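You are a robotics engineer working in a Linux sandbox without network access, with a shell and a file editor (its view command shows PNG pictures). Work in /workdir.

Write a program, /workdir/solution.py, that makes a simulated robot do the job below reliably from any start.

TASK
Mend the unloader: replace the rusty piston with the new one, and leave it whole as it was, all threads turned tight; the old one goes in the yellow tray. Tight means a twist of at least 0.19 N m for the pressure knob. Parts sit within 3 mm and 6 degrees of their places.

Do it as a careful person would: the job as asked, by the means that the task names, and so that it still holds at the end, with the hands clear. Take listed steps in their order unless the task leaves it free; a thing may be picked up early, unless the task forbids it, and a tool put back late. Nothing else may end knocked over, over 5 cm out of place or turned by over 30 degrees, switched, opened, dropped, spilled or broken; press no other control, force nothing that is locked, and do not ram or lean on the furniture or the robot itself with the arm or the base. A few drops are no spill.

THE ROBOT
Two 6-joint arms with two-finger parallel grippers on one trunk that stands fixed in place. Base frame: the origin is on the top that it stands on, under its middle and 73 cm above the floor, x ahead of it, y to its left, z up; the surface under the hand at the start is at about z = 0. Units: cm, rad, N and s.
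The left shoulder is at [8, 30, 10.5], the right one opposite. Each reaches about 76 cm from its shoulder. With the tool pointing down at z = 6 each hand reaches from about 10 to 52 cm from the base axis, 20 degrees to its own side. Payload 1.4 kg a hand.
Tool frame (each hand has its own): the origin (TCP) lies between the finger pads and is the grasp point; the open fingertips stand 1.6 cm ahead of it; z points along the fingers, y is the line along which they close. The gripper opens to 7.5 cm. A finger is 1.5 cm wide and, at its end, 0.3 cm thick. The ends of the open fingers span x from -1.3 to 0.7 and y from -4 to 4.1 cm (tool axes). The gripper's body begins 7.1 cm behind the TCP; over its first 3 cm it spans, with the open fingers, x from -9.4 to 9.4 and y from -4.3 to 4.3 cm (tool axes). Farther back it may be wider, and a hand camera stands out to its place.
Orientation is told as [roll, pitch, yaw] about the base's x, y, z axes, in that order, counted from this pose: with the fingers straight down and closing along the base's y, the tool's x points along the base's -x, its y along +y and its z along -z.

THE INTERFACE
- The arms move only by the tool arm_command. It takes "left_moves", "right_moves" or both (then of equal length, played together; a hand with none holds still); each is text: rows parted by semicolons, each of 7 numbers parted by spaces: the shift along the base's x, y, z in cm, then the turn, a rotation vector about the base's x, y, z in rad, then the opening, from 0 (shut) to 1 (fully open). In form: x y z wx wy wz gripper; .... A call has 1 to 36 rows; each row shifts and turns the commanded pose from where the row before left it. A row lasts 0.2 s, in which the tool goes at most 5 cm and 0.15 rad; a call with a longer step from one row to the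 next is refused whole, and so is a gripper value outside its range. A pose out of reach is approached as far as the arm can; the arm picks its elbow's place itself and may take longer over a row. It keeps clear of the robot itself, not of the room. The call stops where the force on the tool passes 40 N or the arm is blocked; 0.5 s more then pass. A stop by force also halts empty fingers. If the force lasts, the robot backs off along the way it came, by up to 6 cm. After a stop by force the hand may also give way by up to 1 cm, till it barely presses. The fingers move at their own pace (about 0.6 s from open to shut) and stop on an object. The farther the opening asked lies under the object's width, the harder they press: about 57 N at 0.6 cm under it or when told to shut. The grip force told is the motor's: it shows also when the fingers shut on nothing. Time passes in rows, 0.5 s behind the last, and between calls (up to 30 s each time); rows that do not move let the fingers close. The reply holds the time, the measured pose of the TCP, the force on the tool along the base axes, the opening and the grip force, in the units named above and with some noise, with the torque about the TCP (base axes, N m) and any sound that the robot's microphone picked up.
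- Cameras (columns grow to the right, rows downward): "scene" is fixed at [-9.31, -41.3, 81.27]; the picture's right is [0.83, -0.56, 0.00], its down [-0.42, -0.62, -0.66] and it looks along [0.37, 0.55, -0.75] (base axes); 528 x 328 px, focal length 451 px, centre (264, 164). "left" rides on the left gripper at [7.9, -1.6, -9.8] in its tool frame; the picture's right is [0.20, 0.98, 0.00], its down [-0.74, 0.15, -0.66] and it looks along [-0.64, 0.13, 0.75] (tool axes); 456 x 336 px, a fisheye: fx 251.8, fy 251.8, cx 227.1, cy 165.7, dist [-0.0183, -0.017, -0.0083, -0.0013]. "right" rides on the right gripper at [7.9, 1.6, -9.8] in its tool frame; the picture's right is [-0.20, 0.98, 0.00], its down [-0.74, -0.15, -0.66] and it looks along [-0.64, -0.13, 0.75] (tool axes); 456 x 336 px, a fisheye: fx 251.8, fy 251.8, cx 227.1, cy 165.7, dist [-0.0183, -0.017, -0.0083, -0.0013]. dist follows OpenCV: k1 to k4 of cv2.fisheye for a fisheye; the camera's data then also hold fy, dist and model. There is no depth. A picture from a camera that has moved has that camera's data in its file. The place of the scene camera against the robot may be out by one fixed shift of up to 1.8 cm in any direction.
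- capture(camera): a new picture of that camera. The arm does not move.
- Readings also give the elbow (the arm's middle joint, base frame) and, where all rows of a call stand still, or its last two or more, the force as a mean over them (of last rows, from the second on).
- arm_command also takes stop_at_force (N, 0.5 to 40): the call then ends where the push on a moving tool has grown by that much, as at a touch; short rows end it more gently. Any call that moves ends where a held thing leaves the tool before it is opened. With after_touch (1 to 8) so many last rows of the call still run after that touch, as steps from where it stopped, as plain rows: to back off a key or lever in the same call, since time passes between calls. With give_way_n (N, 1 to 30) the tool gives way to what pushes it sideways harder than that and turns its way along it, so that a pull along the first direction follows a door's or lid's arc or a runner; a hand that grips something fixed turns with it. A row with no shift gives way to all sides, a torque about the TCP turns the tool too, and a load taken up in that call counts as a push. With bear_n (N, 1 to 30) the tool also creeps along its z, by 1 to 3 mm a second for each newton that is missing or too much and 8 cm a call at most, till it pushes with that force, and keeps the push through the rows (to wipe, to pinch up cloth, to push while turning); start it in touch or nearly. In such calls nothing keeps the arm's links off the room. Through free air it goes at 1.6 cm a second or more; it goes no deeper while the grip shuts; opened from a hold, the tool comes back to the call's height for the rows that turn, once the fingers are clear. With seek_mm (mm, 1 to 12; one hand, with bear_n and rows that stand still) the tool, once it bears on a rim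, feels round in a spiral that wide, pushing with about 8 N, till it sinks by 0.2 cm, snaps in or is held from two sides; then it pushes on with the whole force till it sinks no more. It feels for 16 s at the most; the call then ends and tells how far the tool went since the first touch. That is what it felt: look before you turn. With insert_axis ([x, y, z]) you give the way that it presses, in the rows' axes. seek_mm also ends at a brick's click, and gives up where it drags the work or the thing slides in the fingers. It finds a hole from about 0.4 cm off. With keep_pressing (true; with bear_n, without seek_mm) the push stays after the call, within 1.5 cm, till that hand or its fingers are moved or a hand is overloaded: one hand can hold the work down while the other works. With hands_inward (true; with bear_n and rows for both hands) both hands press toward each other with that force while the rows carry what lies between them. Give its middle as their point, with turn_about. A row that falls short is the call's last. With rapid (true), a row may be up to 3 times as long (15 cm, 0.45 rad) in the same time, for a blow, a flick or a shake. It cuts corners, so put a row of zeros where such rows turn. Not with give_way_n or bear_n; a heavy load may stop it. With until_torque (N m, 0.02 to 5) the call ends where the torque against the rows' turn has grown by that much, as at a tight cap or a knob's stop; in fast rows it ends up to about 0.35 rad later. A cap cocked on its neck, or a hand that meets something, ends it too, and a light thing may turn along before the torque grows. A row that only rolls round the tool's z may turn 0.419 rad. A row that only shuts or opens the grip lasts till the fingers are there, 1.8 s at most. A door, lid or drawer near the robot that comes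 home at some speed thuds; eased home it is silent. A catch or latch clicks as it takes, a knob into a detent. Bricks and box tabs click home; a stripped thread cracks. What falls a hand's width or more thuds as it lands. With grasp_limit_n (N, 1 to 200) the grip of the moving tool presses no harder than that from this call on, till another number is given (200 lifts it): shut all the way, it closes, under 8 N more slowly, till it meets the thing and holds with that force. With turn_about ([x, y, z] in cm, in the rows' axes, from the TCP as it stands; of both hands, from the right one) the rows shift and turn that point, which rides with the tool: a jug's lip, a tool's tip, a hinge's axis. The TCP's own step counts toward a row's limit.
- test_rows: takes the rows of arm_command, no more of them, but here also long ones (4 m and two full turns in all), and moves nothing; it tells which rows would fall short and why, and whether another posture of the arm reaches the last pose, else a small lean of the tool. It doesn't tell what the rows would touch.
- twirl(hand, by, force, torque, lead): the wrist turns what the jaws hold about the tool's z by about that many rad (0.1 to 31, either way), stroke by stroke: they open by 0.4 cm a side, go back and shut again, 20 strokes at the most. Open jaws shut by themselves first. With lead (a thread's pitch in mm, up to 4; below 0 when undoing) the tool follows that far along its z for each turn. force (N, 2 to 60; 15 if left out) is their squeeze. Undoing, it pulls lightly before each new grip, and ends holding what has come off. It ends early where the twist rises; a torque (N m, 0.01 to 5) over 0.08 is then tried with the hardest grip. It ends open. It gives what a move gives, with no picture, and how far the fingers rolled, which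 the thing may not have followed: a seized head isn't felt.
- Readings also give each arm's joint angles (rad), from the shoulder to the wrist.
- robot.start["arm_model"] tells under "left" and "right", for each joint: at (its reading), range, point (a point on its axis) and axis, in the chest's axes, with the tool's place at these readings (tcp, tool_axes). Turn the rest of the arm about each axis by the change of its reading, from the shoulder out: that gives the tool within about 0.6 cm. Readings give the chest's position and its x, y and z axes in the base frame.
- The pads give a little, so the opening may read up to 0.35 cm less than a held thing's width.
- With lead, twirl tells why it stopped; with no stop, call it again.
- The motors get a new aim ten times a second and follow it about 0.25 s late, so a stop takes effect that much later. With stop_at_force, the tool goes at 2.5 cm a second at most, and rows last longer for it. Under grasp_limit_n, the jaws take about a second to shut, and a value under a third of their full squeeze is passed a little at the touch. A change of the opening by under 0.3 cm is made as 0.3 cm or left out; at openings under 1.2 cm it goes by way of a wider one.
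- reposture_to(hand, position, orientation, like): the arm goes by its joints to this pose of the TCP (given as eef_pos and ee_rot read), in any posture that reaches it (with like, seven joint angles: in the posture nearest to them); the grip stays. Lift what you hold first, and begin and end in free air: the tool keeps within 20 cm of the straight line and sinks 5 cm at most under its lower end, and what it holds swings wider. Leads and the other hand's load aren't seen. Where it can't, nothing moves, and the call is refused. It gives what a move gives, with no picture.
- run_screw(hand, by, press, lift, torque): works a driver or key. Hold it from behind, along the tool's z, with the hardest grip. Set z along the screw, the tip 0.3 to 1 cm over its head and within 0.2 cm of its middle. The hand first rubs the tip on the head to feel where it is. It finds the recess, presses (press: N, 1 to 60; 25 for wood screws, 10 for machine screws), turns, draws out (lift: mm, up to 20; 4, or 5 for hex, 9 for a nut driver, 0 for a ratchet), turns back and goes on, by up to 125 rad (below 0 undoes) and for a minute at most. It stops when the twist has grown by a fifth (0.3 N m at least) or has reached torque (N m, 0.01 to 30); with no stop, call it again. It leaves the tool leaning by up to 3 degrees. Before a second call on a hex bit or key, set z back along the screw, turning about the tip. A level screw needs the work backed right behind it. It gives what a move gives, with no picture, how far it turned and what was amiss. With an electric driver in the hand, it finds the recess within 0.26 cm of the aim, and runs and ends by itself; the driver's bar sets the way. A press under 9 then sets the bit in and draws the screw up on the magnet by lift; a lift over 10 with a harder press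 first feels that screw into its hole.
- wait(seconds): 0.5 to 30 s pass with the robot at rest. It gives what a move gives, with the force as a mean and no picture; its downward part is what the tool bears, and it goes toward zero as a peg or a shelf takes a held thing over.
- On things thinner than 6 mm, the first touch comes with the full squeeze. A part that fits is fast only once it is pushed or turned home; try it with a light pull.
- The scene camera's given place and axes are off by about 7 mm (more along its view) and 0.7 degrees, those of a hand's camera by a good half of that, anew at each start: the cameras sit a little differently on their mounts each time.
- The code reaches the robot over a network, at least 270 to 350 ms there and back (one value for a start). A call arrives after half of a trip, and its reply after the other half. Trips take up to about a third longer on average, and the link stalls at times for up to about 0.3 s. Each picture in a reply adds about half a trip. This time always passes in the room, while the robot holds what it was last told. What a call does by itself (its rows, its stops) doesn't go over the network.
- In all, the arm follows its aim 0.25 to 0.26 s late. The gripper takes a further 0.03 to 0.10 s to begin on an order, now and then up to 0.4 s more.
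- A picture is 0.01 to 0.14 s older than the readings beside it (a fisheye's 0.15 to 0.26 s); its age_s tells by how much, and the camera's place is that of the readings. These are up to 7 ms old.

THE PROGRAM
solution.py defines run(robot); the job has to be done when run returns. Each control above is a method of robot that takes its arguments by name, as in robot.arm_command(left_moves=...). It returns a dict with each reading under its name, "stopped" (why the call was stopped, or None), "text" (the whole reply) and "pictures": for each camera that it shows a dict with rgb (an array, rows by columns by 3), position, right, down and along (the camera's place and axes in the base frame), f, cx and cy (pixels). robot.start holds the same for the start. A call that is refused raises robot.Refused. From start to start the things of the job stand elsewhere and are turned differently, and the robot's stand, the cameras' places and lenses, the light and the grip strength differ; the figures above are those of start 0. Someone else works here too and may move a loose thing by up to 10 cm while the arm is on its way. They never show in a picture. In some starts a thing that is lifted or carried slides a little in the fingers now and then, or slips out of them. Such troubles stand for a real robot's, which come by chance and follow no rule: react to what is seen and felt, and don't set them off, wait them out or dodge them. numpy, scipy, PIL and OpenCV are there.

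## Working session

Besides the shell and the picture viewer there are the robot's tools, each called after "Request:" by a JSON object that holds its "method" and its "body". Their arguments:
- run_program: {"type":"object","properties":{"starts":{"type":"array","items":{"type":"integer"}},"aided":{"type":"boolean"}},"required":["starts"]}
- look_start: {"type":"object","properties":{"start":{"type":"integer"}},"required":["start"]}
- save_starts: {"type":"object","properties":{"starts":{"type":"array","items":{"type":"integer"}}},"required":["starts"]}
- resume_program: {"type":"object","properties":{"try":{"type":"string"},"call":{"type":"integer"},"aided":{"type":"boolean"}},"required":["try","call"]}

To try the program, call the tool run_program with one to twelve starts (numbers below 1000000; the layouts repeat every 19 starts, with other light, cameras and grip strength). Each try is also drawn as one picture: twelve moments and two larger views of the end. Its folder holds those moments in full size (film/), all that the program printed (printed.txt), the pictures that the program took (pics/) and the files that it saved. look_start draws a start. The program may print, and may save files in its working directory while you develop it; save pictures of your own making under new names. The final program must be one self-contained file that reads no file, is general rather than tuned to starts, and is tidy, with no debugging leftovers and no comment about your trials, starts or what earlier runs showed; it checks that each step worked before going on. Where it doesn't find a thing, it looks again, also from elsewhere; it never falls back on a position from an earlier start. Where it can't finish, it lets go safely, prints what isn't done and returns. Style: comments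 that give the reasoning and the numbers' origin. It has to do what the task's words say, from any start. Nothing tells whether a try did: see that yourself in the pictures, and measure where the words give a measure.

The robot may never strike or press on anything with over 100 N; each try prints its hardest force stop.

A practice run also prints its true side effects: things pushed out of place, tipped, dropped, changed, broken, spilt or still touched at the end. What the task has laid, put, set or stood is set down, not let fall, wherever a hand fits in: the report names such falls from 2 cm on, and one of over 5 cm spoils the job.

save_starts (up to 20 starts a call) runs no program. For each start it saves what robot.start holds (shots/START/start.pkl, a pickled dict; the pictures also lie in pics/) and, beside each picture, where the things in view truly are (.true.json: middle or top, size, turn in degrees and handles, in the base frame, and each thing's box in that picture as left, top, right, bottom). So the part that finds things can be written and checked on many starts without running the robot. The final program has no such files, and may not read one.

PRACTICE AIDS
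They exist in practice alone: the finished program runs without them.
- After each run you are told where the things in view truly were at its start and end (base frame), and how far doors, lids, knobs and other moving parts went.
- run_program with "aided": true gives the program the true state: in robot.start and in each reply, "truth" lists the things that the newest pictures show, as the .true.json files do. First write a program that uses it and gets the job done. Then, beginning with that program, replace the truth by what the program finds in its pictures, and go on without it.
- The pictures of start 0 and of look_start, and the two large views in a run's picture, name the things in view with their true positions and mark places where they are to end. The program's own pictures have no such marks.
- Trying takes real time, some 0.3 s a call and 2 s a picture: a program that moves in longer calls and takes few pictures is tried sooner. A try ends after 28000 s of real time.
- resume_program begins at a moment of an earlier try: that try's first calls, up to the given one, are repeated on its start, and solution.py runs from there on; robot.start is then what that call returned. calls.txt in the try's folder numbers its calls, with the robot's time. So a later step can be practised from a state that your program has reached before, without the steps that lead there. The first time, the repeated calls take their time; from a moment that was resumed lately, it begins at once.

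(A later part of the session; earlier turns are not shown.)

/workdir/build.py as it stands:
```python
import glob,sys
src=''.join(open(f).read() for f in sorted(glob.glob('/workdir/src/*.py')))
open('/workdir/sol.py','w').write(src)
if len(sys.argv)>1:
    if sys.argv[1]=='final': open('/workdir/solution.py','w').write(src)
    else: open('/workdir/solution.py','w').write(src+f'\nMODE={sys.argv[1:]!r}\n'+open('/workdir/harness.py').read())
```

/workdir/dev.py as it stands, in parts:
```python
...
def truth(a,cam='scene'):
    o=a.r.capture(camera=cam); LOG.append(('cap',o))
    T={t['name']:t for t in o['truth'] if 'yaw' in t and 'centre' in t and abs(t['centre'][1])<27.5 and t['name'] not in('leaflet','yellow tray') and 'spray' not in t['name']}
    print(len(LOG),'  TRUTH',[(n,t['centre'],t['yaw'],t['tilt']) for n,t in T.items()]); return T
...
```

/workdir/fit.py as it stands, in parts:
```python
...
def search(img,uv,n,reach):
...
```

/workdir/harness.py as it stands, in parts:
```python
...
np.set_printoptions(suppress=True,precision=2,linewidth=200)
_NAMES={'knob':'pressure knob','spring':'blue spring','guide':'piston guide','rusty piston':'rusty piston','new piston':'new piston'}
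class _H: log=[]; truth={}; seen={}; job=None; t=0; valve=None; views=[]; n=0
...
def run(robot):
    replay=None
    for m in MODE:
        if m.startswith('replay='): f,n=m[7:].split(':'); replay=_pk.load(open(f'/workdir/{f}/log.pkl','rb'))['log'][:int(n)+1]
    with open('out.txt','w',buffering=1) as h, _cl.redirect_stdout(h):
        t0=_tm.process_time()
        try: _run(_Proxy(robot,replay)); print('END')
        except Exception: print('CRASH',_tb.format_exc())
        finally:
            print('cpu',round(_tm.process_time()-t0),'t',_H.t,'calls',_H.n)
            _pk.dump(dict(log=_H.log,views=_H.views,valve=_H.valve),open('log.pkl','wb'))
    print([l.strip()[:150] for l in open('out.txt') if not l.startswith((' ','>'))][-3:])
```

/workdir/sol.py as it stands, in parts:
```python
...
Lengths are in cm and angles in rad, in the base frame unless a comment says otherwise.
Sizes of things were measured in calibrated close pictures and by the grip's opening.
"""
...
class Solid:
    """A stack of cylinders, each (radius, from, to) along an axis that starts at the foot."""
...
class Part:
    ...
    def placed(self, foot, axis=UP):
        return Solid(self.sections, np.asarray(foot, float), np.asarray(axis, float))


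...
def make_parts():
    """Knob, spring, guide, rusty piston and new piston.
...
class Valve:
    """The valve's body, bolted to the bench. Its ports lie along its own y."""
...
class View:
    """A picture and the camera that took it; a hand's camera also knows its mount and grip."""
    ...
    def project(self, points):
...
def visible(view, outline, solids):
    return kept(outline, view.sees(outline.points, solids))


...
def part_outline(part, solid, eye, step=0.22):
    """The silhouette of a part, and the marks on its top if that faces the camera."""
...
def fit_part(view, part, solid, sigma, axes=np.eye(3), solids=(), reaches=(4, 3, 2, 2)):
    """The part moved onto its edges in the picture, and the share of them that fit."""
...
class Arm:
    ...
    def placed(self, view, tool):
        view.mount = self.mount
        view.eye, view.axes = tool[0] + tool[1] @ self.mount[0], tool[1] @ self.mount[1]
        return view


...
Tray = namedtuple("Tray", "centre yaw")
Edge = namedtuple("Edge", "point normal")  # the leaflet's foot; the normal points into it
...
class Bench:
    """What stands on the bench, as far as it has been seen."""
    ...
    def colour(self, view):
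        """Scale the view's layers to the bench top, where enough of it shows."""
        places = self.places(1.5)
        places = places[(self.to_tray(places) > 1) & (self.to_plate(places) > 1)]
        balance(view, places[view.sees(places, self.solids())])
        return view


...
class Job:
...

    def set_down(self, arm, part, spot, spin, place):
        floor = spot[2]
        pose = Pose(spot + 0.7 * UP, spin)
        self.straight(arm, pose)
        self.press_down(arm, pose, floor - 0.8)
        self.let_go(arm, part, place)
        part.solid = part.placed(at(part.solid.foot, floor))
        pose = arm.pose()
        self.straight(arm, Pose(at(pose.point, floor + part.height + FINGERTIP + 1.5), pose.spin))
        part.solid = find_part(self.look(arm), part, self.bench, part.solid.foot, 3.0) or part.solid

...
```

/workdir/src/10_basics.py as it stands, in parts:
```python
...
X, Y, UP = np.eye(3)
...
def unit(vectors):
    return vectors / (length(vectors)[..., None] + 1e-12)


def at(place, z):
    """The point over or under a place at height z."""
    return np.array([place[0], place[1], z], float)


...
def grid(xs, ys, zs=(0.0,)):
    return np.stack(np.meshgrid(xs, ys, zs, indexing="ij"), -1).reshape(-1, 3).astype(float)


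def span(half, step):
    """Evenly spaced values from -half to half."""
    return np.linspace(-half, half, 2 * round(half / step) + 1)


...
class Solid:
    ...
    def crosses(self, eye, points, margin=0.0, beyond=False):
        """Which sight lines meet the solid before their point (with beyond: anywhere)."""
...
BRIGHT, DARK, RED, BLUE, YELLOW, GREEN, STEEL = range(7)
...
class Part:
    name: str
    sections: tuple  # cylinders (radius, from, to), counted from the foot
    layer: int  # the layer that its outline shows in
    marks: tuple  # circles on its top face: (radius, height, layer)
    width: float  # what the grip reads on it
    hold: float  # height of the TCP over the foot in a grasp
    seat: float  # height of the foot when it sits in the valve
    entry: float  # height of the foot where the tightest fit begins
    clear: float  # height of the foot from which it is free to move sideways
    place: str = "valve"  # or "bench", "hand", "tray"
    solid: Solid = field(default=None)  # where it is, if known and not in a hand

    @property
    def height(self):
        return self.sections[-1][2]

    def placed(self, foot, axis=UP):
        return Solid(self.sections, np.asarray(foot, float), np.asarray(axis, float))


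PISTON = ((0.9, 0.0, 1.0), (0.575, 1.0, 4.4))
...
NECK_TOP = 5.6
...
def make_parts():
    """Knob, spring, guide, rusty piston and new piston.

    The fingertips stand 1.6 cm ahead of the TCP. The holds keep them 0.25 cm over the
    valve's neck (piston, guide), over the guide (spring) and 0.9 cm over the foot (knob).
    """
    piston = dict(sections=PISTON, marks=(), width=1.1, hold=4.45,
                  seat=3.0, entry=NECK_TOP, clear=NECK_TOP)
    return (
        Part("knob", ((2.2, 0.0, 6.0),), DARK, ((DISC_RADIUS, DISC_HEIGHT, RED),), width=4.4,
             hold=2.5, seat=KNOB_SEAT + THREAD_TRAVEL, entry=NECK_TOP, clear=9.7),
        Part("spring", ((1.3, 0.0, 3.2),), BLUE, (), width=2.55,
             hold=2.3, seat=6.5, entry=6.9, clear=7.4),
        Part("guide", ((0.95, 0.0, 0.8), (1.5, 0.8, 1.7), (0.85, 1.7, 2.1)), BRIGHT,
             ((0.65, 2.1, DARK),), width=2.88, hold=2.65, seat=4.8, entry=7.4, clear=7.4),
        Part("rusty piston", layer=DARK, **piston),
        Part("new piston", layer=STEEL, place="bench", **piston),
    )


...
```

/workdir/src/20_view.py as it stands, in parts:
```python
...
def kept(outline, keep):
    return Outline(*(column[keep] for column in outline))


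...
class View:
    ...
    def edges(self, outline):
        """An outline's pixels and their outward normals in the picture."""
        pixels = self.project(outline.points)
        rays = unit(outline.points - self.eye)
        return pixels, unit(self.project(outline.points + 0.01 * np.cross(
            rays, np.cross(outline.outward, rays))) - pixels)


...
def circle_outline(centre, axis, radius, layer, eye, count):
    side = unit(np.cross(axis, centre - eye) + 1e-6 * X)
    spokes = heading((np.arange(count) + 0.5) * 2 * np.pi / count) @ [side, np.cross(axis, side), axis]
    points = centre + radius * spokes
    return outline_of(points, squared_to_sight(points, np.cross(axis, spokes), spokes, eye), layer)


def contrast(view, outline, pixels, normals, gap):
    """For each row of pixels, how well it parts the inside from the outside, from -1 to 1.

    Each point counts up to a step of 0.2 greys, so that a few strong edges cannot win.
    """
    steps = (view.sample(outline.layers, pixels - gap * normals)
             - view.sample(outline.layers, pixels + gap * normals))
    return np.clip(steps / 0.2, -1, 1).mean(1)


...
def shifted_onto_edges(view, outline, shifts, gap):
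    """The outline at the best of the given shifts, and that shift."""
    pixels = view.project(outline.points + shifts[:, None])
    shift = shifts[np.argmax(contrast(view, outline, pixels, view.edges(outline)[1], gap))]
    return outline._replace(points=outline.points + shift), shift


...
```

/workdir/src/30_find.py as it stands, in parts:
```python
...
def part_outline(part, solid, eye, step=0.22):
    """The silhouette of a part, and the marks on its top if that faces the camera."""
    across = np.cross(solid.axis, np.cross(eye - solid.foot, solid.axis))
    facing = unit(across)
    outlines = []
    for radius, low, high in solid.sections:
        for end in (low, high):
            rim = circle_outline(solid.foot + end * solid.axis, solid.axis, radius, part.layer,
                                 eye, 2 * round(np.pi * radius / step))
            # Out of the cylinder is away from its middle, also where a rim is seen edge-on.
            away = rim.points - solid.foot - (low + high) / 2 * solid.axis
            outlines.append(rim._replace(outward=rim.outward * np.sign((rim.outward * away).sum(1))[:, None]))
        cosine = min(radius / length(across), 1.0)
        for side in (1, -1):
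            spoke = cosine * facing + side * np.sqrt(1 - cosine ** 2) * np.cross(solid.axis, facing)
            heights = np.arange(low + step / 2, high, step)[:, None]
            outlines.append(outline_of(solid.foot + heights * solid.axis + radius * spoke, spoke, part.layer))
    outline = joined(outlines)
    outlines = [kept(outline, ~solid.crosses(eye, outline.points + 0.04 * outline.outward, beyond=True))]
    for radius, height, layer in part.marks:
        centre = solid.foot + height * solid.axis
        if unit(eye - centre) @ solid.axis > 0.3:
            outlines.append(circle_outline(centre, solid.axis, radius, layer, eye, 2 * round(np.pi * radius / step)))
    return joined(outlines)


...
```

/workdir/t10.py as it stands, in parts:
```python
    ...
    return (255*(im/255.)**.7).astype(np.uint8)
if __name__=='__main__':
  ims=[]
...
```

```bash
cd /workdir && cat > anom.py <<'E'
import sys,re,glob,numpy as np
for d in sys.argv[1:]:
    step='';out=[];nw=0
    for l in open(d+'/out.txt'):
        l=l.rstrip()
        if l.startswith('> ') and l.split()[1] in('take','park','scrap','insert'): step=l
        if l.startswith('> wiggle'): nw+=1
        m=re.search(r'\[([^\]]*)\]',l)
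        if l.startswith('  HELD'):
            v=np.array(m.group(1).split(),float); t=float(l.split('tilt')[1].split()[0])
            if abs(v).max()>.4 or t>6: out.append(step[2:28]+' | '+l.replace('true-believed (tool axes)',''))
        if l.startswith('  PART'):
            v=np.array(m.group(1).split(),float)
            if abs(v).max()>.5: out.append(step[2:28]+' | '+l)
        if l.startswith('  VALVEFIX'):
            v=np.array(m.group(1).split(),float)
            if abs(v).max()>.3: out.append(step[2:28]+' | '+l)
        if '!!' in l: out.append(step[2:28]+' | '+l[:22]+l[l.index('F['):][:150])
        if l.startswith('  LEAFLET') and abs(float(l.split()[2]))>1: out.append(l)
        if l.startswith('  TRAY') and abs(np.array(m.group(1).split(),float)).max()>.9: out.append(l)
        if l.startswith('  CAL') and l.split()[2]!=l.split()[4]: out.append(l[:20])
    print(d,'wiggles',nw); print('\n'.join('   '+o for o in out)) if out else 0
E
python anom.py $(ls -d runs/021_start* | sort -V)
```

```text
runs/021_start2 wiggles 4
runs/021_start3 wiggles 4
   park left knob #67 t159.6 |   HELD knob #69  [-0.39 -0.52 -0.12] tilt 0 believed 0.2
   park left spring #86 t185. |   HELD spring #88  [0.13 0.5  0.15] tilt 1 believed 0.8
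   park left guide #106 t211. |   HELD guide #108  [-0.58  0.59 -0.02] tilt 0 believed 0.3
   scrap left rusty piston #1 |   HELD rusty piston #127  [ 0.32  0.59 -0.08] tilt 0 believed 0.2
   take left guide #168 t290. |   HELD guide #177  [ 0.03  0.71 -0.05] tilt 0 believed 0.1
   take left guide #168 t290. |   HELD guide #179  [ 0.01  0.65 -0.03] tilt 0 believed 0.2
   insert left guide #179 t30 |   HELD guide #181  [ 0.82 -0.46  0.07] tilt 0 believed 0.1
   insert left spring #212 t3 |   HELD spring #214  [-0.49  0.06 -0.18] tilt 0 believed 0.0
   insert left knob #242 t382 |   HELD knob #244  [ 0.64 -0.02  0.04] tilt 1 believed 0.5
runs/021_start5 wiggles 0
runs/021_start6 wiggles 13
   take right knob #29 t65.9 |   HELD knob #70  [ 0.54 -0.11  0.87] tilt 1 believed 0.1
   take right knob #280 t444. |   PART knob [ 2.6 -5.3  0. ] 0
runs/021_start7 wiggles 5
runs/021_start8 wiggles 11
     CAL left 5 of 6 dq
   take right knob #29 t63.8 |   HELD knob #67  [ 0.53 -0.13  0.18] tilt 1 believed 0.6
   park right knob #67 t154.7 |   HELD knob #69  [0.61 0.34 0.02] tilt 1 believed 0.4
   park right spring #92 t185 |   HELD spring #94  [0.07 0.44 0.08] tilt 0 believed 0.2
   scrap right rusty piston # |   HELD rusty piston #138  [ 0.5  -0.3  -0.07] tilt 0 believed 0.4
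   take right guide #184 t292 |   HELD guide #193  [ 0.04 -0.48 -0.07] tilt 0 believed 0.1
   take right guide #184 t292 |   HELD guide #195  [ 0.06 -0.51 -0.  ] tilt 1 believed 0.5
   insert right guide #195 t3 |   HELD guide #197  [0.2  0.45 0.12] tilt 0 believed 0.2
   insert right spring #267 t |   HELD spring #269  [-0.41 -0.21 -0.18] tilt 0 believed 0.3
   insert right knob #302 t43 |   HELD knob #304  [-0.58 -0.06 -0.15] tilt 1 believed 0.5
runs/021_start9 wiggles 4
runs/021_start10 wiggles 0
runs/021_start11 wiggles 5
     TRAY err [-0.06 -0.98] 0.23550045014678744
   take left new piston #135  |    #139 t261.0 l n4 [9F[0.7, -0.5, 0.7] Tz0.02 op4.35  !! [('left hand out of reach, approached as far as the arm can', "row 3 (row 3: the arm would meet the robot's body; 
   take left new piston #135  |    #140 t262.1 l n1 [9F[-0.4, -0.5, 0.9] Tz0.03 op4.35  !! [('left hand out of reach, approached as far as the arm can', "row 1 (row 1: the arm would meet the robot's body;
   take left new piston #135  |    #141 t263.2 l n1 [9F[-0.4, -0.1, 1.0] Tz-0.01 op4.35  !! [('left hand out of reach, approached as far as the arm can', "row 1 (row 1: the arm would meet the robot's body
   take left new piston #135  |    #142 t264.3 l n1 [9F[-0.6, 0.1, 0.2] Tz0.0 op4.35  !! [('left hand out of reach, approached as far as the arm can', "row 1 (row 1: the arm would meet the robot's body; s
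   take left new piston #135  |    #143 t265.3 l n1 [9F[-0.8, -0.2, 0.3] Tz-0.02 op4.35  !! [('left hand out of reach, approached as far as the arm can', "row 1 (row 1: the arm would meet the robot's body
   take left new piston #135  |    #144 t266.3 l n1 [9F[0.9, -1.2, 0.7] Tz-0.02 op4.35  !! [('left hand out of reach, approached as far as the arm can', "row 1 (row 1: the arm would meet the robot's body;
   take left new piston #135  |    #146 t267.9 l n1 [9F[-0.3, -1.4, 0.2] Tz-0.02 op4.35  !! [('left hand out of reach, approached as far as the arm can', "row 1 (row 1: the arm would meet the robot's body
   take left new piston #135  |    #147 t268.9 l n1 [9F[0.3, -0.5, -0.1] Tz0.01 op4.35  !! [('left hand out of reach, approached as far as the arm can', "row 1 (row 1: the arm would meet the robot's body;
   take left new piston #135  |    #148 t269.9 l n1 [9F[-0.9, -0.2, 0.3] Tz0.0 op4.35  !! [('left hand out of reach, approached as far as the arm can', "row 1 (row 1: the arm would meet the robot's body; 
   take left new piston #135  |    #149 t271.1 l n1 [9F[-0.5, -0.7, 0.1] Tz0.0 op4.35  !! [('left hand out of reach, approached as far as the arm can', "row 1 (row 1: the arm would meet the robot's body; 
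   take left new piston #135  |    #150 t272.1 l n1 [9F[-0.1, 0.3, 0.6] Tz0.01 op4.35  !! [('left hand out of reach, approached as far as the arm can', "row 1 (row 1: the arm would meet the robot's body; 
   take left guide #181 t306. |   PART guide [2.3 8.8 0. ] 0
runs/021_start12 wiggles 6
   take right knob #29 t65.1 |   HELD knob #68  [0.56 0.23 0.14] tilt 2 believed 0.5
   park right spring #90 t190 |   HELD spring #92  [ 0.07 -0.55 -0.04] tilt 0 believed 0.4
   park right guide #115 t221 |   HELD guide #117  [0.27 0.63 0.12] tilt 1 believed 0.4
   scrap right rusty piston # |   HELD rusty piston #146  [ 0.58 -0.23 -0.06] tilt 0 believed 0.4
   take right guide #195 t318 |   HELD guide #204  [ 0.41  0.7  -0.06] tilt 0 believed 0.2
   take right guide #195 t318 |   HELD guide #206  [0.42 0.62 0.07] tilt 1 believed 0.7
   insert right guide #206 t3 |   HELD guide #208  [-0.27 -0.61 -0.18] tilt 1 believed 0.1
   take right spring #235 t36 |   HELD spring #245  [ 0.11 -0.46  0.03] tilt 0 believed 0.4
   take right spring #235 t36 |   HELD spring #247  [ 0.3  -0.48  0.05] tilt 1 believed 1.0
   insert right spring #247 t |   HELD spring #249  [-0.03  0.47  0.11] tilt 0 believed 0.5
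   insert right knob #279 t42 |   HELD knob #281  [-0.73 -0.19 -0.03] tilt 2 believed 1.7
runs/021_start13 wiggles 16
     CAL left 5 of 6 dq
runs/021_start14 wiggles 3
   insert left knob #239 t384 |    #240 t387.2 l n29 [F[-1.0, 1.4, -1.0] Tz-0.05 op0.0 !! stopped in row 7 (left hand): the held thing left the tool; the commanded pose is now the measured one
```

```bash
cd /workdir && for s in 13 6; do echo == $s; grep 'CAL' runs/021_start$s/out.txt; awk '/> insert/{p=1} /> take|> screw_on/{p=0} p' runs/021_start$s/out.txt | grep -v '^   #' | cut -c1-100 | sed 's/true-believed (tool axes)//' | tr '\n' '|' | sed 's/> insert/\n> insert/g; s/  */ /g'; echo; done; grep '#139 ' runs/021_start11/out.txt
```

```text
== 13
  CAL left 5 of 6 dq [-0.14  0.24 -0.11  2.85  0.29  2.75] shift [ 0.08  0.16 -0.46] mount [-0.33  0.26 -0.2 ]
  CAL right 6 of 6 dq [ 0.58  0.49  0.16  3.08 -0.75  2.7 ] shift [ 0.8  -0.57 -0.05] mount [-0.17 -0.05  0.05]

> insert right new piston #156 t275.8| HELD new piston #158 [-0.19 0.07 -0.16] tilt 0 believed 0.5| VALVEFIX [-0. -0.05 -0.01]| HELD new piston #162 [-0.08 -0.03 -0. ] tilt 0 believed 0.4| VALVEFIX [-0.02 0.04 0.01]|> lower_in right new piston #164 t286.1|> wiggle right #167 t289.3|> wiggle right #168 t292.4|> wiggle right #169 t295.4| HELD new piston #172 [ 0.06 -0.12 -0.03] tilt 1 believed 0.7| VALVEFIX [ 0.07 -0.07 -0. ]| HELD new piston #175 [-0.02 -0.04 0.05] tilt 0 believed 0.3| VALVEFIX [-0.04 -0. -0.01]|> lower_in right new piston #180 t308.5|> wiggle right #183 t311.7|> wiggle right #184 t314.8|> wiggle right #185 t317.9|> wiggle right #193 t328.4| VALVEFIX [ 0.02 -0.02 0.04]| VALVEFIX [ 0.09 -0.04 -0.02]|
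> insert right guide #209 t348.3| HELD guide #211 [-0.17 0.12 -0.22] tilt 0 believed 0.2| VALVEFIX [-0.11 0.07 0. ]| HELD guide #217 [-0.05 -0.08 -0.2 ] tilt 1 believed 0.1| VALVEFIX [ 0.07 -0.04 -0.01]|> lower_in right guide #220 t362.3|> wiggle right #224 t366.5|> wiggle right #225 t369.6|> wiggle right #226 t372.6| HELD guide #229 [-0.09 -0.06 -0.28] tilt 0 believed 0.2| VALVEFIX [0.03 0. 0.04]| HELD guide #232 [-0.11 0.09 0.06] tilt 1 believed 0.4| VALVEFIX [-0.09 0.05 -0.06]|> lower_in right guide #236 t384.5|> wiggle right #244 t392.9|> wiggle right #247 t398.2| VALVEFIX [ 0.04 -0.08 0.02]| VALVEFIX [-0.01 0.05 0.04]|
> insert right spring #264 t419.4| HELD spring #266 [0.03 0.02 0.12] tilt 1 believed 0.7| VALVEFIX [ 0.01 -0.01 -0.07]| HELD spring #270 [ 0.03 -0.02 0.08] tilt 0 believed 0.3| VALVEFIX [ 0. -0. 0.03]|> lower_in right spring #271 t429.0|> wiggle right #275 t433.2|> wiggle right #276 t436.3|> wiggle right #278 t440.4| VALVEFIX [-0. -0. 0.03]| VALVEFIX [ 0.01 -0.01 -0.02]|
> insert right knob #297 t464.3| HELD knob #299 [-0.05 0.05 -0.15] tilt 0 believed 0.4| VALVEFIX [-0.14 0.02 -0. ]| HELD knob #302 [-0.01 0.05 -0.15] tilt 0 believed 0.2| VALVEFIX [-0.02 0.03 0.01]|> lower_in right knob #307 t479.3|> wiggle right #312 t484.5|
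== 6
  CAL left 6 of 6 dq [ 0.08  0.32 -0.07 -0.37  0.51  0.22] shift [1.84 1.52 0.08] mount [0.21 0.07 0.22]
  CAL right 6 of 6 dq [ 0.46  0.08 -0.06 -1.46  2.65  0.29] shift [ 1.29  1.89 -0.04] mount [ 0.03  0.24 -0.3 ]

> insert right new piston #157 t283.3| HELD new piston #159 [-0.16 -0.01 -0.36] tilt 1 believed 0.2| VALVEFIX [-0.08 0.05 0.02]| HELD new piston #164 [ 0.11 -0. 0.03] tilt 1 believed 0.2| VALVEFIX [ 0.08 -0.06 -0.02]|> lower_in right new piston #169 t298.4|> wiggle right #180 t310.1| VALVEFIX [-0.03 0.03 0.03]| VALVEFIX [-0.05 0.04 0. ]|
> insert right guide #199 t333.7| HELD guide #201 [-0.12 -0.04 0.1 ] tilt 1 believed 0.2| VALVEFIX [ 0.11 -0.07 0.03]| HELD guide #206 [-0.1 0.07 0.01] tilt 1 believed 0.3| VALVEFIX [-0.09 0.07 -0.02]|> lower_in right guide #209 t346.9|> wiggle right #213 t351.1|> wiggle right #214 t354.2|> wiggle right #215 t357.2| HELD guide #218 [0.15 0.11 0.01] tilt 1 believed 0.1| VALVEFIX [ 0.08 -0.07 -0.01]| HELD guide #222 [ 0.06 0.05 -0.08] tilt 1 believed 0.3| VALVEFIX [ 0.03 -0. 0.01]|> lower_in right guide #226 t370.0|> wiggle right #230 t374.3|> wiggle right #231 t377.4|> wiggle right #236 t384.8|> wiggle right #239 t389.9| VALVEFIX [-0.04 0. -0.01]| VALVEFIX [ 0.07 -0.05 0.02]|
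> insert right spring #258 t413.9| HELD spring #260 [-0.03 -0.02 0.16] tilt 0 believed 0.1| VALVEFIX [-0.01 -0.07 -0.01]| HELD spring #264 [-0.12 -0.06 0.22] tilt 0 believed 0.1| VALVEFIX [ 0.01 -0.01 -0.03]|> lower_in right spring #267 t425.8|> wiggle right #271 t430.0|> wiggle right #272 t433.0|> wiggle right #274 t437.2| VALVEFIX [-0.02 -0.01 0.03]| VALVEFIX [0.06 0.05 0.05]|
> insert right knob #292 t461.2| HELD knob #294 [-0.23 -0.07 0.27] tilt 0 believed 0.4| VALVEFIX [-0.15 0.07 -0.02]| HELD knob #300 [-0.08 -0.01 -0.02] tilt 1 believed 0.2| VALVEFIX [-0.02 0.07 -0. ]|> lower_in right knob #304 t480.9|> wiggle right #307 t484.1|> wiggle right #310 t489.2|
   #139 t261.0 l n4 [9.3, 16.49, 5.96] [0.0, -0.049, -2.403] F[0.7, -0.5, 0.7] Tz0.02 op4.35  !! [('left hand out of reach, approached as far as the arm can', "row 3 (row 3: the arm would meet the robot's body; short by 0.6 cm and 0.0 rad)")]
```

```bash
cd /workdir && awk '/^   #(15[89]|1[6-9][0-9]) /' runs/021_start13/out.txt | cut -c4-95; echo;  awk '/^   #(20[6-9]|21[0-5]) /' runs/021_start6/out.txt | cut -c4-95; grep BENCH runs/021_start{13,6}/out.txt | cut -c1-90
```

```text
#159 t281.3 r n1 [29.52, -1.74, 10.89] [-0.061, -0.023, 1.958] F[0.8, 0.2, 0.4] Tz0.02 op1.0
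#160 t282.4 r n1 [29.53, -1.75, 10.99] [-0.063, -0.024, 1.958] F[-0.9, -0.6, -0.7] Tz-0.03 o
#161 t283.4 r n1 [29.65, -1.65, 11.03] [-0.066, -0.026, 1.958] F[-1.0, -1.0, -0.2] Tz-0.04 o
#163 t285.0 r n1 [29.6, -1.83, 10.72] [-0.06, -0.024, 1.957] F[-1.5, -2.0, -2.1] Tz-0.05 op1
#164 t286.1 r n1 [29.61, -1.76, 10.91] [-0.061, -0.026, 1.958] F[0.2, -1.0, -1.5] Tz0.0 op1.
#165 t287.2 r n1 [29.68, -1.69, 10.77] [-0.065, -0.028, 1.96] F[0.0, 1.5, -0.2] Tz-0.04 op1.
#166 t288.2 r n1 [29.6, -1.68, 10.35] [-0.063, -0.026, 1.962] F[0.0, 0.5, -0.4] Tz-0.03 op1.
#167 t289.3 r n1 [29.63, -1.67, 10.22] [-0.065, -0.028, 1.962] F[0.8, 1.6, 2.2] Tz0.0 op1.09
#168 t292.4 r n11 [29.69, -1.68, 10.23] [-0.066, -0.028, 1.958] F[0.2, 0.4, 1.1] Tz0.0 op1.0
#169 t295.4 r n11 [29.63, -1.64, 10.23] [-0.061, -0.03, 1.956] F[1.4, 3.3, 4.7] Tz-0.01 op1.
#170 t298.5 r n11 [29.65, -1.57, 10.24] [-0.061, -0.038, 1.956] F[0.8, 0.5, 1.0] Tz-0.02 op1
#171 t299.8 r n2 [29.7, -1.8, 11.04] [-0.056, -0.033, 1.955] F[-0.5, -2.1, -1.9] Tz-0.02 op1
#173 t301.4 r n1 [29.32, -1.7, 10.92] [-0.058, -0.014, 1.965] F[-2.1, -4.2, -1.6] Tz0.04 op1
#174 t302.4 r n1 [29.58, -1.62, 11.02] [-0.066, -0.021, 1.957] F[3.0, 3.9, 1.0] Tz0.01 op1.0
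#176 t304.1 r n1 [29.49, -1.65, 10.9] [-0.063, -0.019, 1.958] F[0.3, 0.4, -0.3] Tz-0.02 op1.
#177 t305.1 r n1 [29.54, -1.68, 10.88] [-0.058, -0.026, 1.958] F[0.2, 0.1, -0.3] Tz0.01 op1.
#178 t306.1 r n1 [29.61, -1.54, 11.13] [-0.061, -0.028, 1.958] F[-1.3, -0.8, 0.0] Tz-0.01 op
#179 t307.4 r n1 [29.55, -1.57, 10.78] [-0.063, -0.026, 1.962] F[2.7, 3.2, -0.3] Tz0.04 op1.
#180 t308.5 r n1 [29.66, -1.65, 11.03] [-0.059, -0.026, 1.953] F[-1.4, -1.4, -1.7] Tz-0.01 o
#181 t309.5 r n1 [29.73, -1.58, 10.84] [-0.063, -0.028, 1.953] F[0.2, 0.1, 1.0] Tz-0.02 op1.
#182 t310.6 r n1 [29.6, -1.68, 10.31] [-0.059, -0.021, 1.957] F[0.2, -0.5, -0.3] Tz0.04 op1.
#183 t311.7 r n1 [29.67, -1.69, 10.25] [-0.066, -0.028, 1.955] F[2.5, 3.2, 3.1] Tz-0.06 op1.
#184 t314.8 r n11 [29.66, -1.66, 10.23] [-0.064, -0.03, 1.951] F[0.6, 2.2, 2.1] Tz0.0 op1.09
#185 t317.9 r n11 [29.67, -1.68, 10.23] [-0.068, -0.031, 1.951] F[-0.4, 0.9, 4.2] Tz-0.03 op
#186 t320.9 r n11 [29.44, -1.73, 9.85] [-0.056, -0.028, 1.951] F[0.7, 1.5, 1.3] Tz-0.03 op1.
#187 t322.0 r n1 [29.43, -1.72, 9.39] [-0.058, -0.028, 1.951] F[0.8, 0.7, -0.3] Tz0.0 op1.09
#188 t323.1 r n1 [29.42, -1.71, 9.05] [-0.058, -0.03, 1.953] F[-0.5, 0.5, -0.5] Tz-0.02 op1.
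#189 t324.1 r n1 [29.44, -1.72, 8.71] [-0.059, -0.03, 1.951] F[0.7, -0.4, 0.2] Tz-0.01 op1.0
#190 t325.2 r n1 [29.36, -1.67, 8.3] [-0.059, -0.029, 1.955] F[1.4, -0.5, 1.1] Tz0.01 op1.09
#191 t326.3 r n1 [29.41, -1.69, 7.87] [-0.059, -0.029, 1.953] F[-0.2, -0.1, 0.2] Tz0.0 op1.0
#192 t327.4 r n1 [29.45, -1.72, 7.62] [-0.059, -0.029, 1.953] F[-0.7, 0.1, 2.6] Tz0.02 op1.0
#193 t328.4 r n1 [29.4, -1.68, 7.6] [-0.063, -0.032, 1.955] F[-0.7, 0.1, 4.4] Tz0.05 op1.09 
#194 t331.4 r n11 [29.49, -1.76, 7.63] [-0.059, -0.026, 1.952] F[1.8, 3.5, 3.8] Tz0.02 op1.0
#195 t332.5 r n1 [29.4, -1.73, 7.65] [-0.063, -0.028, 1.955] F[0.3, 0.9, 1.4] Tz0.04 op1.09 
#196 t333.8 r n1 [29.41, -1.77, 7.64] [-0.061, -0.028, 1.953] F[0.9, 1.3, 0.8] Tz-0.02 op4.3
#198 t335.7 r n3 [29.32, -1.46, 10.29] [-0.061, -0.028, 1.962] F[-0.3, -1.1, -1.5] Tz0.0 op4

#207 t344.7 r n1 [29.9, -3.82, 11.08] [0.016, -0.044, 2.639] F[-0.7, -1.7, -1.2] Tz0.01 op2.
#208 t345.7 r n1 [29.86, -3.98, 10.98] [0.021, -0.045, 2.634] F[0.4, 1.3, 0.2] Tz0.0 op2.84 
#209 t346.9 r n1 [29.81, -4.03, 10.89] [0.023, -0.049, 2.632] F[2.8, 3.5, 0.7] Tz-0.03 op2.8
#210 t348.0 r n1 [29.67, -4.08, 10.38] [0.025, -0.053, 2.634] F[-2.2, -2.8, -1.6] Tz0.02 op2
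#211 t349.0 r n1 [29.78, -3.99, 10.17] [0.019, -0.053, 2.634] F[-1.1, 0.9, -0.1] Tz-0.03 op2
#212 t350.1 r n1 [29.95, -3.91, 10.16] [0.004, -0.042, 2.632] F[1.3, 3.5, 3.0] Tz0.02 op2.84
#213 t351.1 r n1 [29.87, -3.85, 10.14] [0.0, -0.044, 2.634] F[0.3, 0.2, 4.6] Tz-0.01 op2.84 
#214 t354.2 r n11 [29.89, -3.84, 10.16] [0.005, -0.045, 2.632] F[-0.1, 0.4, 4.9] Tz0.02 op2.
#215 t357.2 r n11 [29.86, -3.92, 10.14] [0.001, -0.047, 2.63] F[-0.6, 0.4, 4.8] Tz0.02 op2.8
runs/021_start13/out.txt:  BENCH valve [28.8 -2.9  0. ] 0.0 main right leaflet [45.2 -2.9 
runs/021_start6/out.txt:  BENCH valve [31.59 -1.57  0.  ] 0.0 main right leaflet [46.79 -1
```

```bash
cd /workdir && cat > ds.py <<'E'
"""dataset of logged views"""
import pickle,glob,numpy as np,cv2
import sol
from sol import *
np.set_printoptions(suppress=True,precision=2,linewidth=200)
NAMES={'knob':'pressure knob','spring':'blue spring','guide':'piston guide','rusty piston':'rusty piston','new piston':'new piston'}
class S: pass
def steps(run):
    out=[]
    for l in open(run+'/out.txt'):
        if l.startswith('> '):
            w=l.split(); out.append((int(w[-2][1:]),' '.join(w[1:-2])))
    return out
def load(run):
    D=pickle.load(open(run+'/log.pkl','rb')); st=steps(run); out=[]
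    lastb=[v['bench'] for v in D['views'] if v['bench']][-1]
    for v in D['views']:
        name,kw,o=D['log'][v['n']]; s=S(); s.run=run; s.n=v['n']; s.side=v['side']; s.raw=v
        s.step=[x for n,x in st if n<v['n'] and x.split()[0] in('take','park','scrap','insert','survey','set_down')][-1]
        s.pic=o['pictures'][v['side'] or 'scene']; s.tool=v['tool']; s.load=v['load'] and Solid(*v['load'])
        s.parts={p.name:p for p in make_parts()}
        for n,pl,so in v['parts']: s.parts[n].place=pl; s.parts[n].solid=so and s.parts[n].placed(*so)
        b=v['bench'] or lastb; s.bench=Bench(Valve(*b['valve']),list(s.parts.values())); s.bench.tray=b['tray'] and Tray(*b['tray']); s.bench.leaflet=Edge(*b['leaflet'])
        s.truth={}
        if o.get('truth') is not None:
            off=s.bench.valve.foot-D['valve']
            for t in o['truth']:
                for k,n in NAMES.items():
                    if t['name']==n: s.truth[k]=(np.array(t['centre'])+off,t['tilt'],t)
        out.append(s)
    return out
def view(s):
    v=View(s.pic,s.raw['mount'],s.raw['opening'])
    if s.side: v.eye,v.axes=s.raw['eye'].copy(),s.raw['axes'].copy()
    return s.bench.colour(v)
def held(s): p,a=s.tool; return Solid(s.load.sections,p+a@s.load.foot,a@s.load.axis)
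def crop(v,P,half=40,scale=4,pts=(),gain=None,text=''):
    u=np.round(v.project(np.array(P,float))).astype(int); M=np.float32([[scale,0,-(u[0]-half)*scale+(scale-1)/2],[0,scale,-(u[1]-half)*scale+(scale-1)/2]])
    im=v.rgb if gain is None else v.rgb*gain
    im=np.ascontiguousarray(np.clip(cv2.warpAffine(im,M,(2*half*scale,)*2,flags=cv2.INTER_CUBIC),0,255).astype(np.uint8))
    for col,Q in zip([(0,255,0),(255,0,255),(0,255,255)],pts):
        for q in v.project(Q):
            x,y=(M@[q[0],q[1],1]).round().astype(int)
            if 0<=x<im.shape[1] and 0<=y<im.shape[0]: im[y,x]=col; im[y,min(x+1,im.shape[1]-1)]=col
    if text: cv2.putText(im,text,(2,12),0,.4,(255,255,0),1)
    return im
def show(ims,cols,f='v/a.png'):
    h=max(i.shape[0] for i in ims); w=max(i.shape[1] for i in ims); r=-(-len(ims)//cols); o=np.zeros((r*h,cols*w,3),np.uint8)
    for k,i in enumerate(ims): o[k//cols*h:k//cols*h+i.shape[0],k%cols*w:k%cols*w+i.shape[1]]=i
    cv2.imwrite(f,o[...,::-1])
def runs(*pats): return sorted([r for p in pats for r in glob.glob(f'runs/{p}_start*')],key=lambda r:(r.split('_')[0],int(r.split('start')[1])))
E
python build.py; python - <<'E'
from ds import *
ims=[]
for r in runs('021'):
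    S_=[s for s in load(r) if s.step.startswith('take') and 'new' in s.step]
    if len(S_)<4: continue
    for s in S_[:2]:
        v=view(s); ims.append(crop(v,s.truth['new piston'][0],42,2,text=r[-7:]))
    s=[s for s in load(r) if s.step.startswith('insert') and 'new' in s.step][0]
    ims.append(crop(view(s),s.truth['new piston'][0],42,2))
show(ims,9)
E
```

```text
(no output)
```

View /workdir/v/a.png

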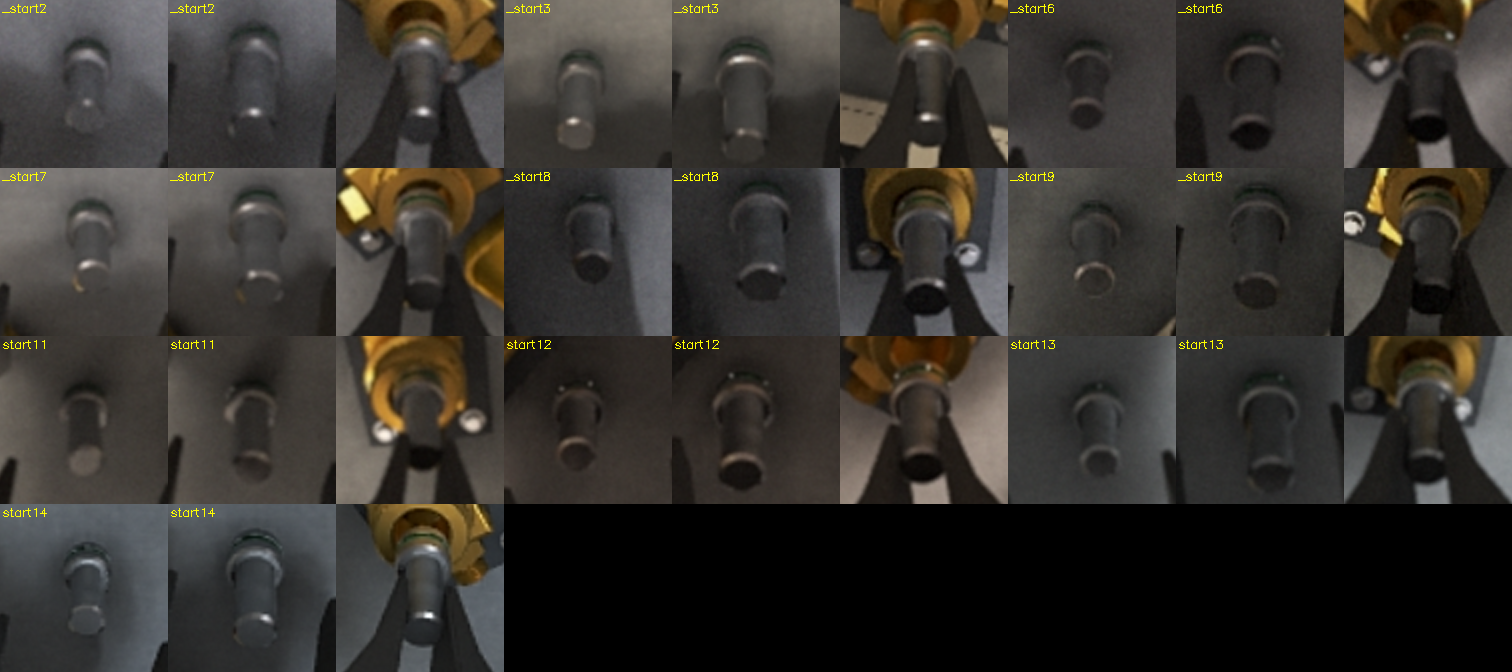

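```bash
cd /workdir && python - <<'E'
from ds import *
ims=[]
for r in ['runs/021_start3','runs/021_start7','runs/021_start14']:
    D=load(r)
    for name,key in (('new piston','new'),('guide','guide'),('spring','spring')):
        s=[s for s in D if s.step.startswith('take') and key in s.step and s.parts[name].place=='bench'][1]
        v=view(s); ims.append(crop(v,s.truth[name][0],40,3,gain=110/np.median(v.rgb)))
        s=[s for s in D if s.step.startswith('insert') and key in s.step][1]
        v=view(s); ims.append(crop(v,s.truth[name][0],40,3,gain=110/np.median(v.rgb)))
show(ims,6)
E
```

```text
(no output)
```

View /workdir/v/a.png

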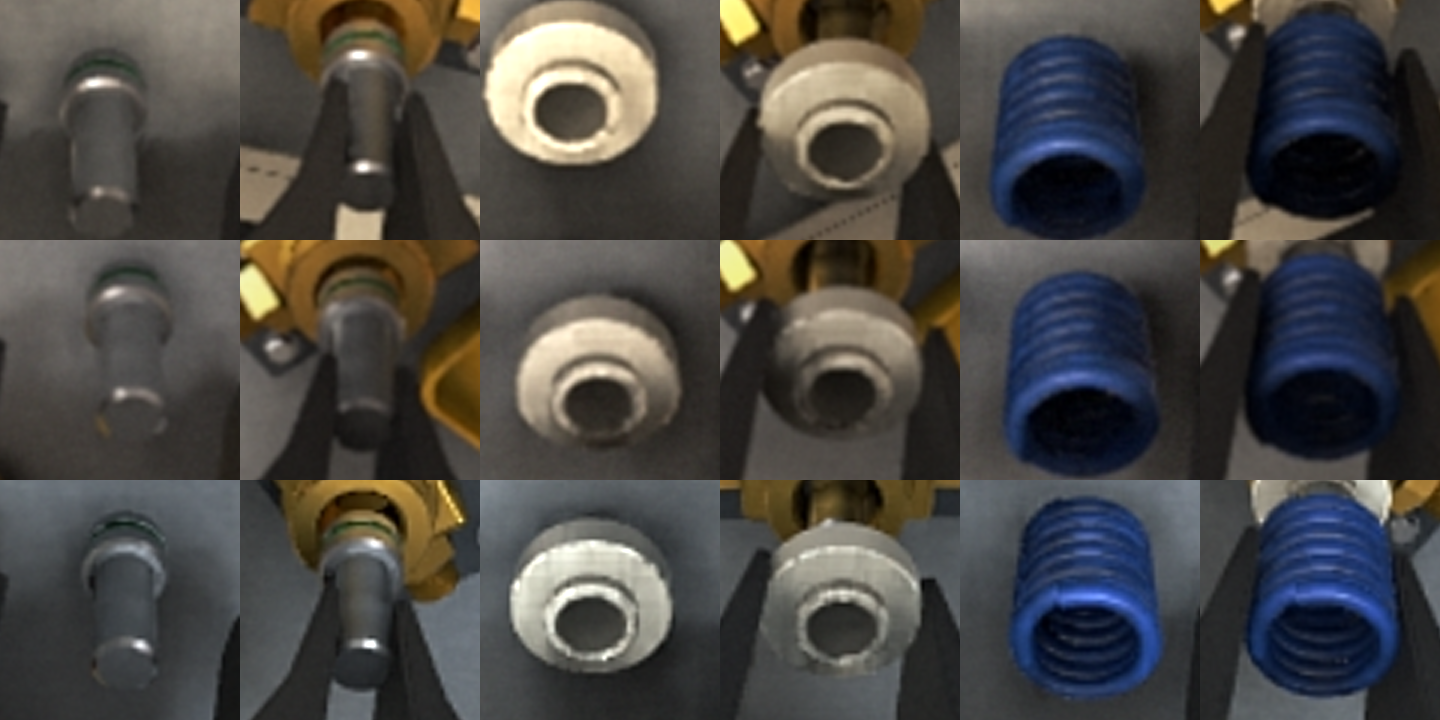

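```bash
cd /workdir && python - <<'E'
from ds import *
ims=[]
for r in ['runs/021_start9','runs/021_start14']:
    D=load(r)
    for name,step,k in (('rusty piston','set_down left rusty',0),('rusty piston','scrap',0),('guide','park left guide',0),('spring','park left spring',0)):
        s=[s for s in D if s.step.startswith(step)][k]; p=s.parts[name]
        v=view(s); so=p.placed(s.truth[name][0]-p.height/2*UP)
        for _ in range(2): so,sh=fit_part(v,p,so,[.5,.5,.1,.01,.01,.01],reaches=(6,4,3,2))
        o=visible(v,part_outline(p,so,v.eye),())
        ims.append(crop(v,so.foot+p.height/2*UP,38,5,pts=[o.points],gain=110/np.median(v.rgb),text=f'{sh:.2f}'))
show(ims,4)
E
```

```text
(no output)
```

View /workdir/v/a.png

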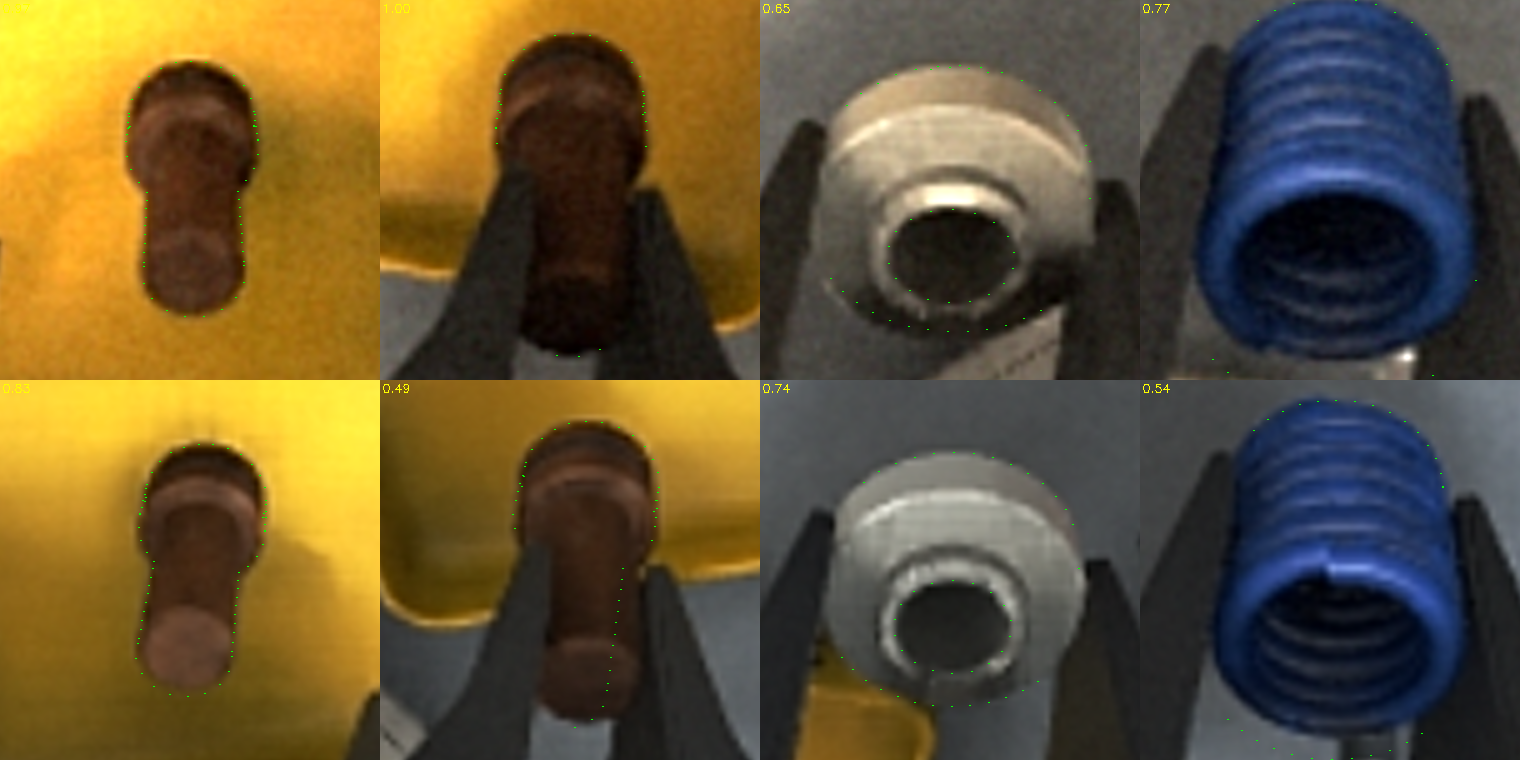

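```bash
cd /workdir && python - <<'E'
s=open('src/10_basics.py').read()
s=s.replace('''    marks: tuple  # circles on its top face: (radius, height, layer)''','''    marks: tuple  # circles on it, (radius, height, layer): the layer is higher above or within''')
s=s.replace("return self.sections[-1][2]","return max(high for _, _, high in self.sections)")
s=s.replace('''    piston = dict(sections=PISTON, marks=(), width=1.1, hold=4.45,
                  seat=3.0, entry=NECK_TOP, clear=NECK_TOP)
''','''    piston = dict(sections=PISTON, width=1.1, hold=4.45, seat=3.0, entry=NECK_TOP, clear=NECK_TOP)
    # The new piston mirrors the bench. What shows of it is its dark green O-ring and
    # the light on its chamfers.
    bands = ((0.9, 0.25, DARK), (0.9, 0.25, GREEN), (0.9, 0.6, BRIGHT), (0.9, 0.9, BRIGHT), (0.62, 1.0, DARK),
             (0.575, 4.25, BRIGHT), (0.46, 4.4, DARK))
''')
s=s.replace('''Part("spring", ((1.3, 0.0, 3.2),), BLUE, (), width=2.55,''','''Part("spring", ((1.1, 0.0, 3.2), (1.3, 0.2, 3.0)), BLUE, ((0.95, 3.05, DARK),), width=2.55,''')
s=s.replace('''Part("rusty piston", layer=DARK, **piston)''','''Part("rusty piston", layer=DARK, marks=(), **piston)''')
s=s.replace('''Part("new piston", layer=STEEL, place="bench", **piston)''','''Part("new piston", layer=STEEL, marks=bands, place="bench", **piston)''')
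open('src/10_basics.py','w').write(s)

s=open('src/30_find.py').read()
s=s.replace('''        centre = solid.foot + height * solid.axis
        if unit(eye - centre) @ solid.axis > 0.3:
            outlines.append(circle_outline(centre, solid.axis, radius, layer, eye, 2 * round(np.pi * radius / step)))
''','''        mark = circle_outline(solid.foot + height * solid.axis, solid.axis, radius, layer,
                              eye, 2 * round(np.pi * radius / step))
        outlines.append(kept(mark, ~solid.crosses(eye, mark.points, margin=-0.06)))
''')
open('src/30_find.py','w').write(s)

s=open('src/20_view.py').read()
s=s.replace('''    return np.clip(steps / 0.2, -1, 1).mean(1)
''','''    return np.clip(np.where(outline.layers == STEEL, abs(steps), steps) / 0.2, -1, 1).mean(1)
''')
open('src/20_view.py','w').write(s)
E
python build.py; cat > t20.py <<'E'
# align the new piston in close pictures, then mean profile along the facing meridian
from ds import *
import pickle
def align(v,p,so,rad=1.0,rz=0):
    for r,st in ((rad,.08),(.16,.02)):
        o=visible(v,part_outline(p,so,v.eye,.12),())
        o,d=shifted_onto_edges(v,o,grid(span(r,st),span(r,st)),1.2); so=p.placed(so.foot+d)
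    return so,contrast(v,o,v.edges(o)[0][None],v.edges(o)[1],1.2)[0]
if __name__=='__main__':
  ims=[];P=[]
  for r in runs('020','021'):
    for s in [s for s in load(r) if s.step.startswith('take') and 'new' in s.step and s.parts['new piston'].place=='bench'][-2:]:
        p=s.parts['new piston']; v=view(s); so,c=align(v,p,p.placed(at(s.truth['new piston'][0],0)))
        print(r[-8:],so.foot[:2]-s.truth['new piston'][0][:2],round(c,2),end=' | ')
        # canonical rectification: plane through the axis, square to the facing direction
        f=unit(at(v.eye-so.foot,0)); side=np.cross(UP,f)
        pts=so.foot+np.linspace(-1.6,1.6,160)[None,:,None]*side+np.linspace(5.6,-2,380)[:,None,None]*UP
        u=v.project(pts).astype(np.float32); im=cv2.remap(v.rgb,u[...,0],u[...,1],cv2.INTER_CUBIC)
        im=im/np.median(im[:,np.r_[:15,145:160]],(0,1))*100; P.append(im)
  A=np.array(P[1::2]); B=np.array(P[0::2])
  show([np.clip((x-100)*g+110,0,255).astype(np.uint8) for x,g in [(A.mean(0),2.5),(B.mean(0),2.5)]+[(a,1.3) for a in A[:7]]],9)
E
python t20.py
```

```text
0_start0 [0.06 0.12] 0.4 | 0_start0 [0.02 0.08] 0.33 | 0_start1 [ 0.17 -0.13] 0.39 | 0_start1 [ 0.08 -0.15] 0.39 | 1_start2 [0.08 0.06] 0.33 | 1_start2 [0.04 0.04] 0.29 | 1_start3 [ 0.69 -0.29] 0.39 | 1_start3 [ 0.58 -0.29] 0.39 | 1_start6 [0.08 0.17] 0.31 | 1_start6 [-0.04  0.21] 0.29 | 1_start7 [-0.17  0.21] 0.33 | 1_start7 [-0.19  0.19] 0.31 | 1_start8 [-0.02 -0.33] 0.23 | 1_start8 [-0.21 -0.44] 0.29 | 1_start9 [-0.06  0.12] 0.42 | 1_start9 [-0.23  0.1 ] 0.37 | _start11 [-0.27 -0.31] 0.42 | _start11 [-0.19 -0.31] 0.41 | _start12 [0.19 0.37] 0.18 | _start12 [0.13 0.4 ] 0.24 | _start13 [-0.27  0.25] 0.28 | _start13 [-0.33  0.25] 0.3 | _start14 [0.   0.19] 0.35 | _start14 [-0.06  0.15] 0.41 | 
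```

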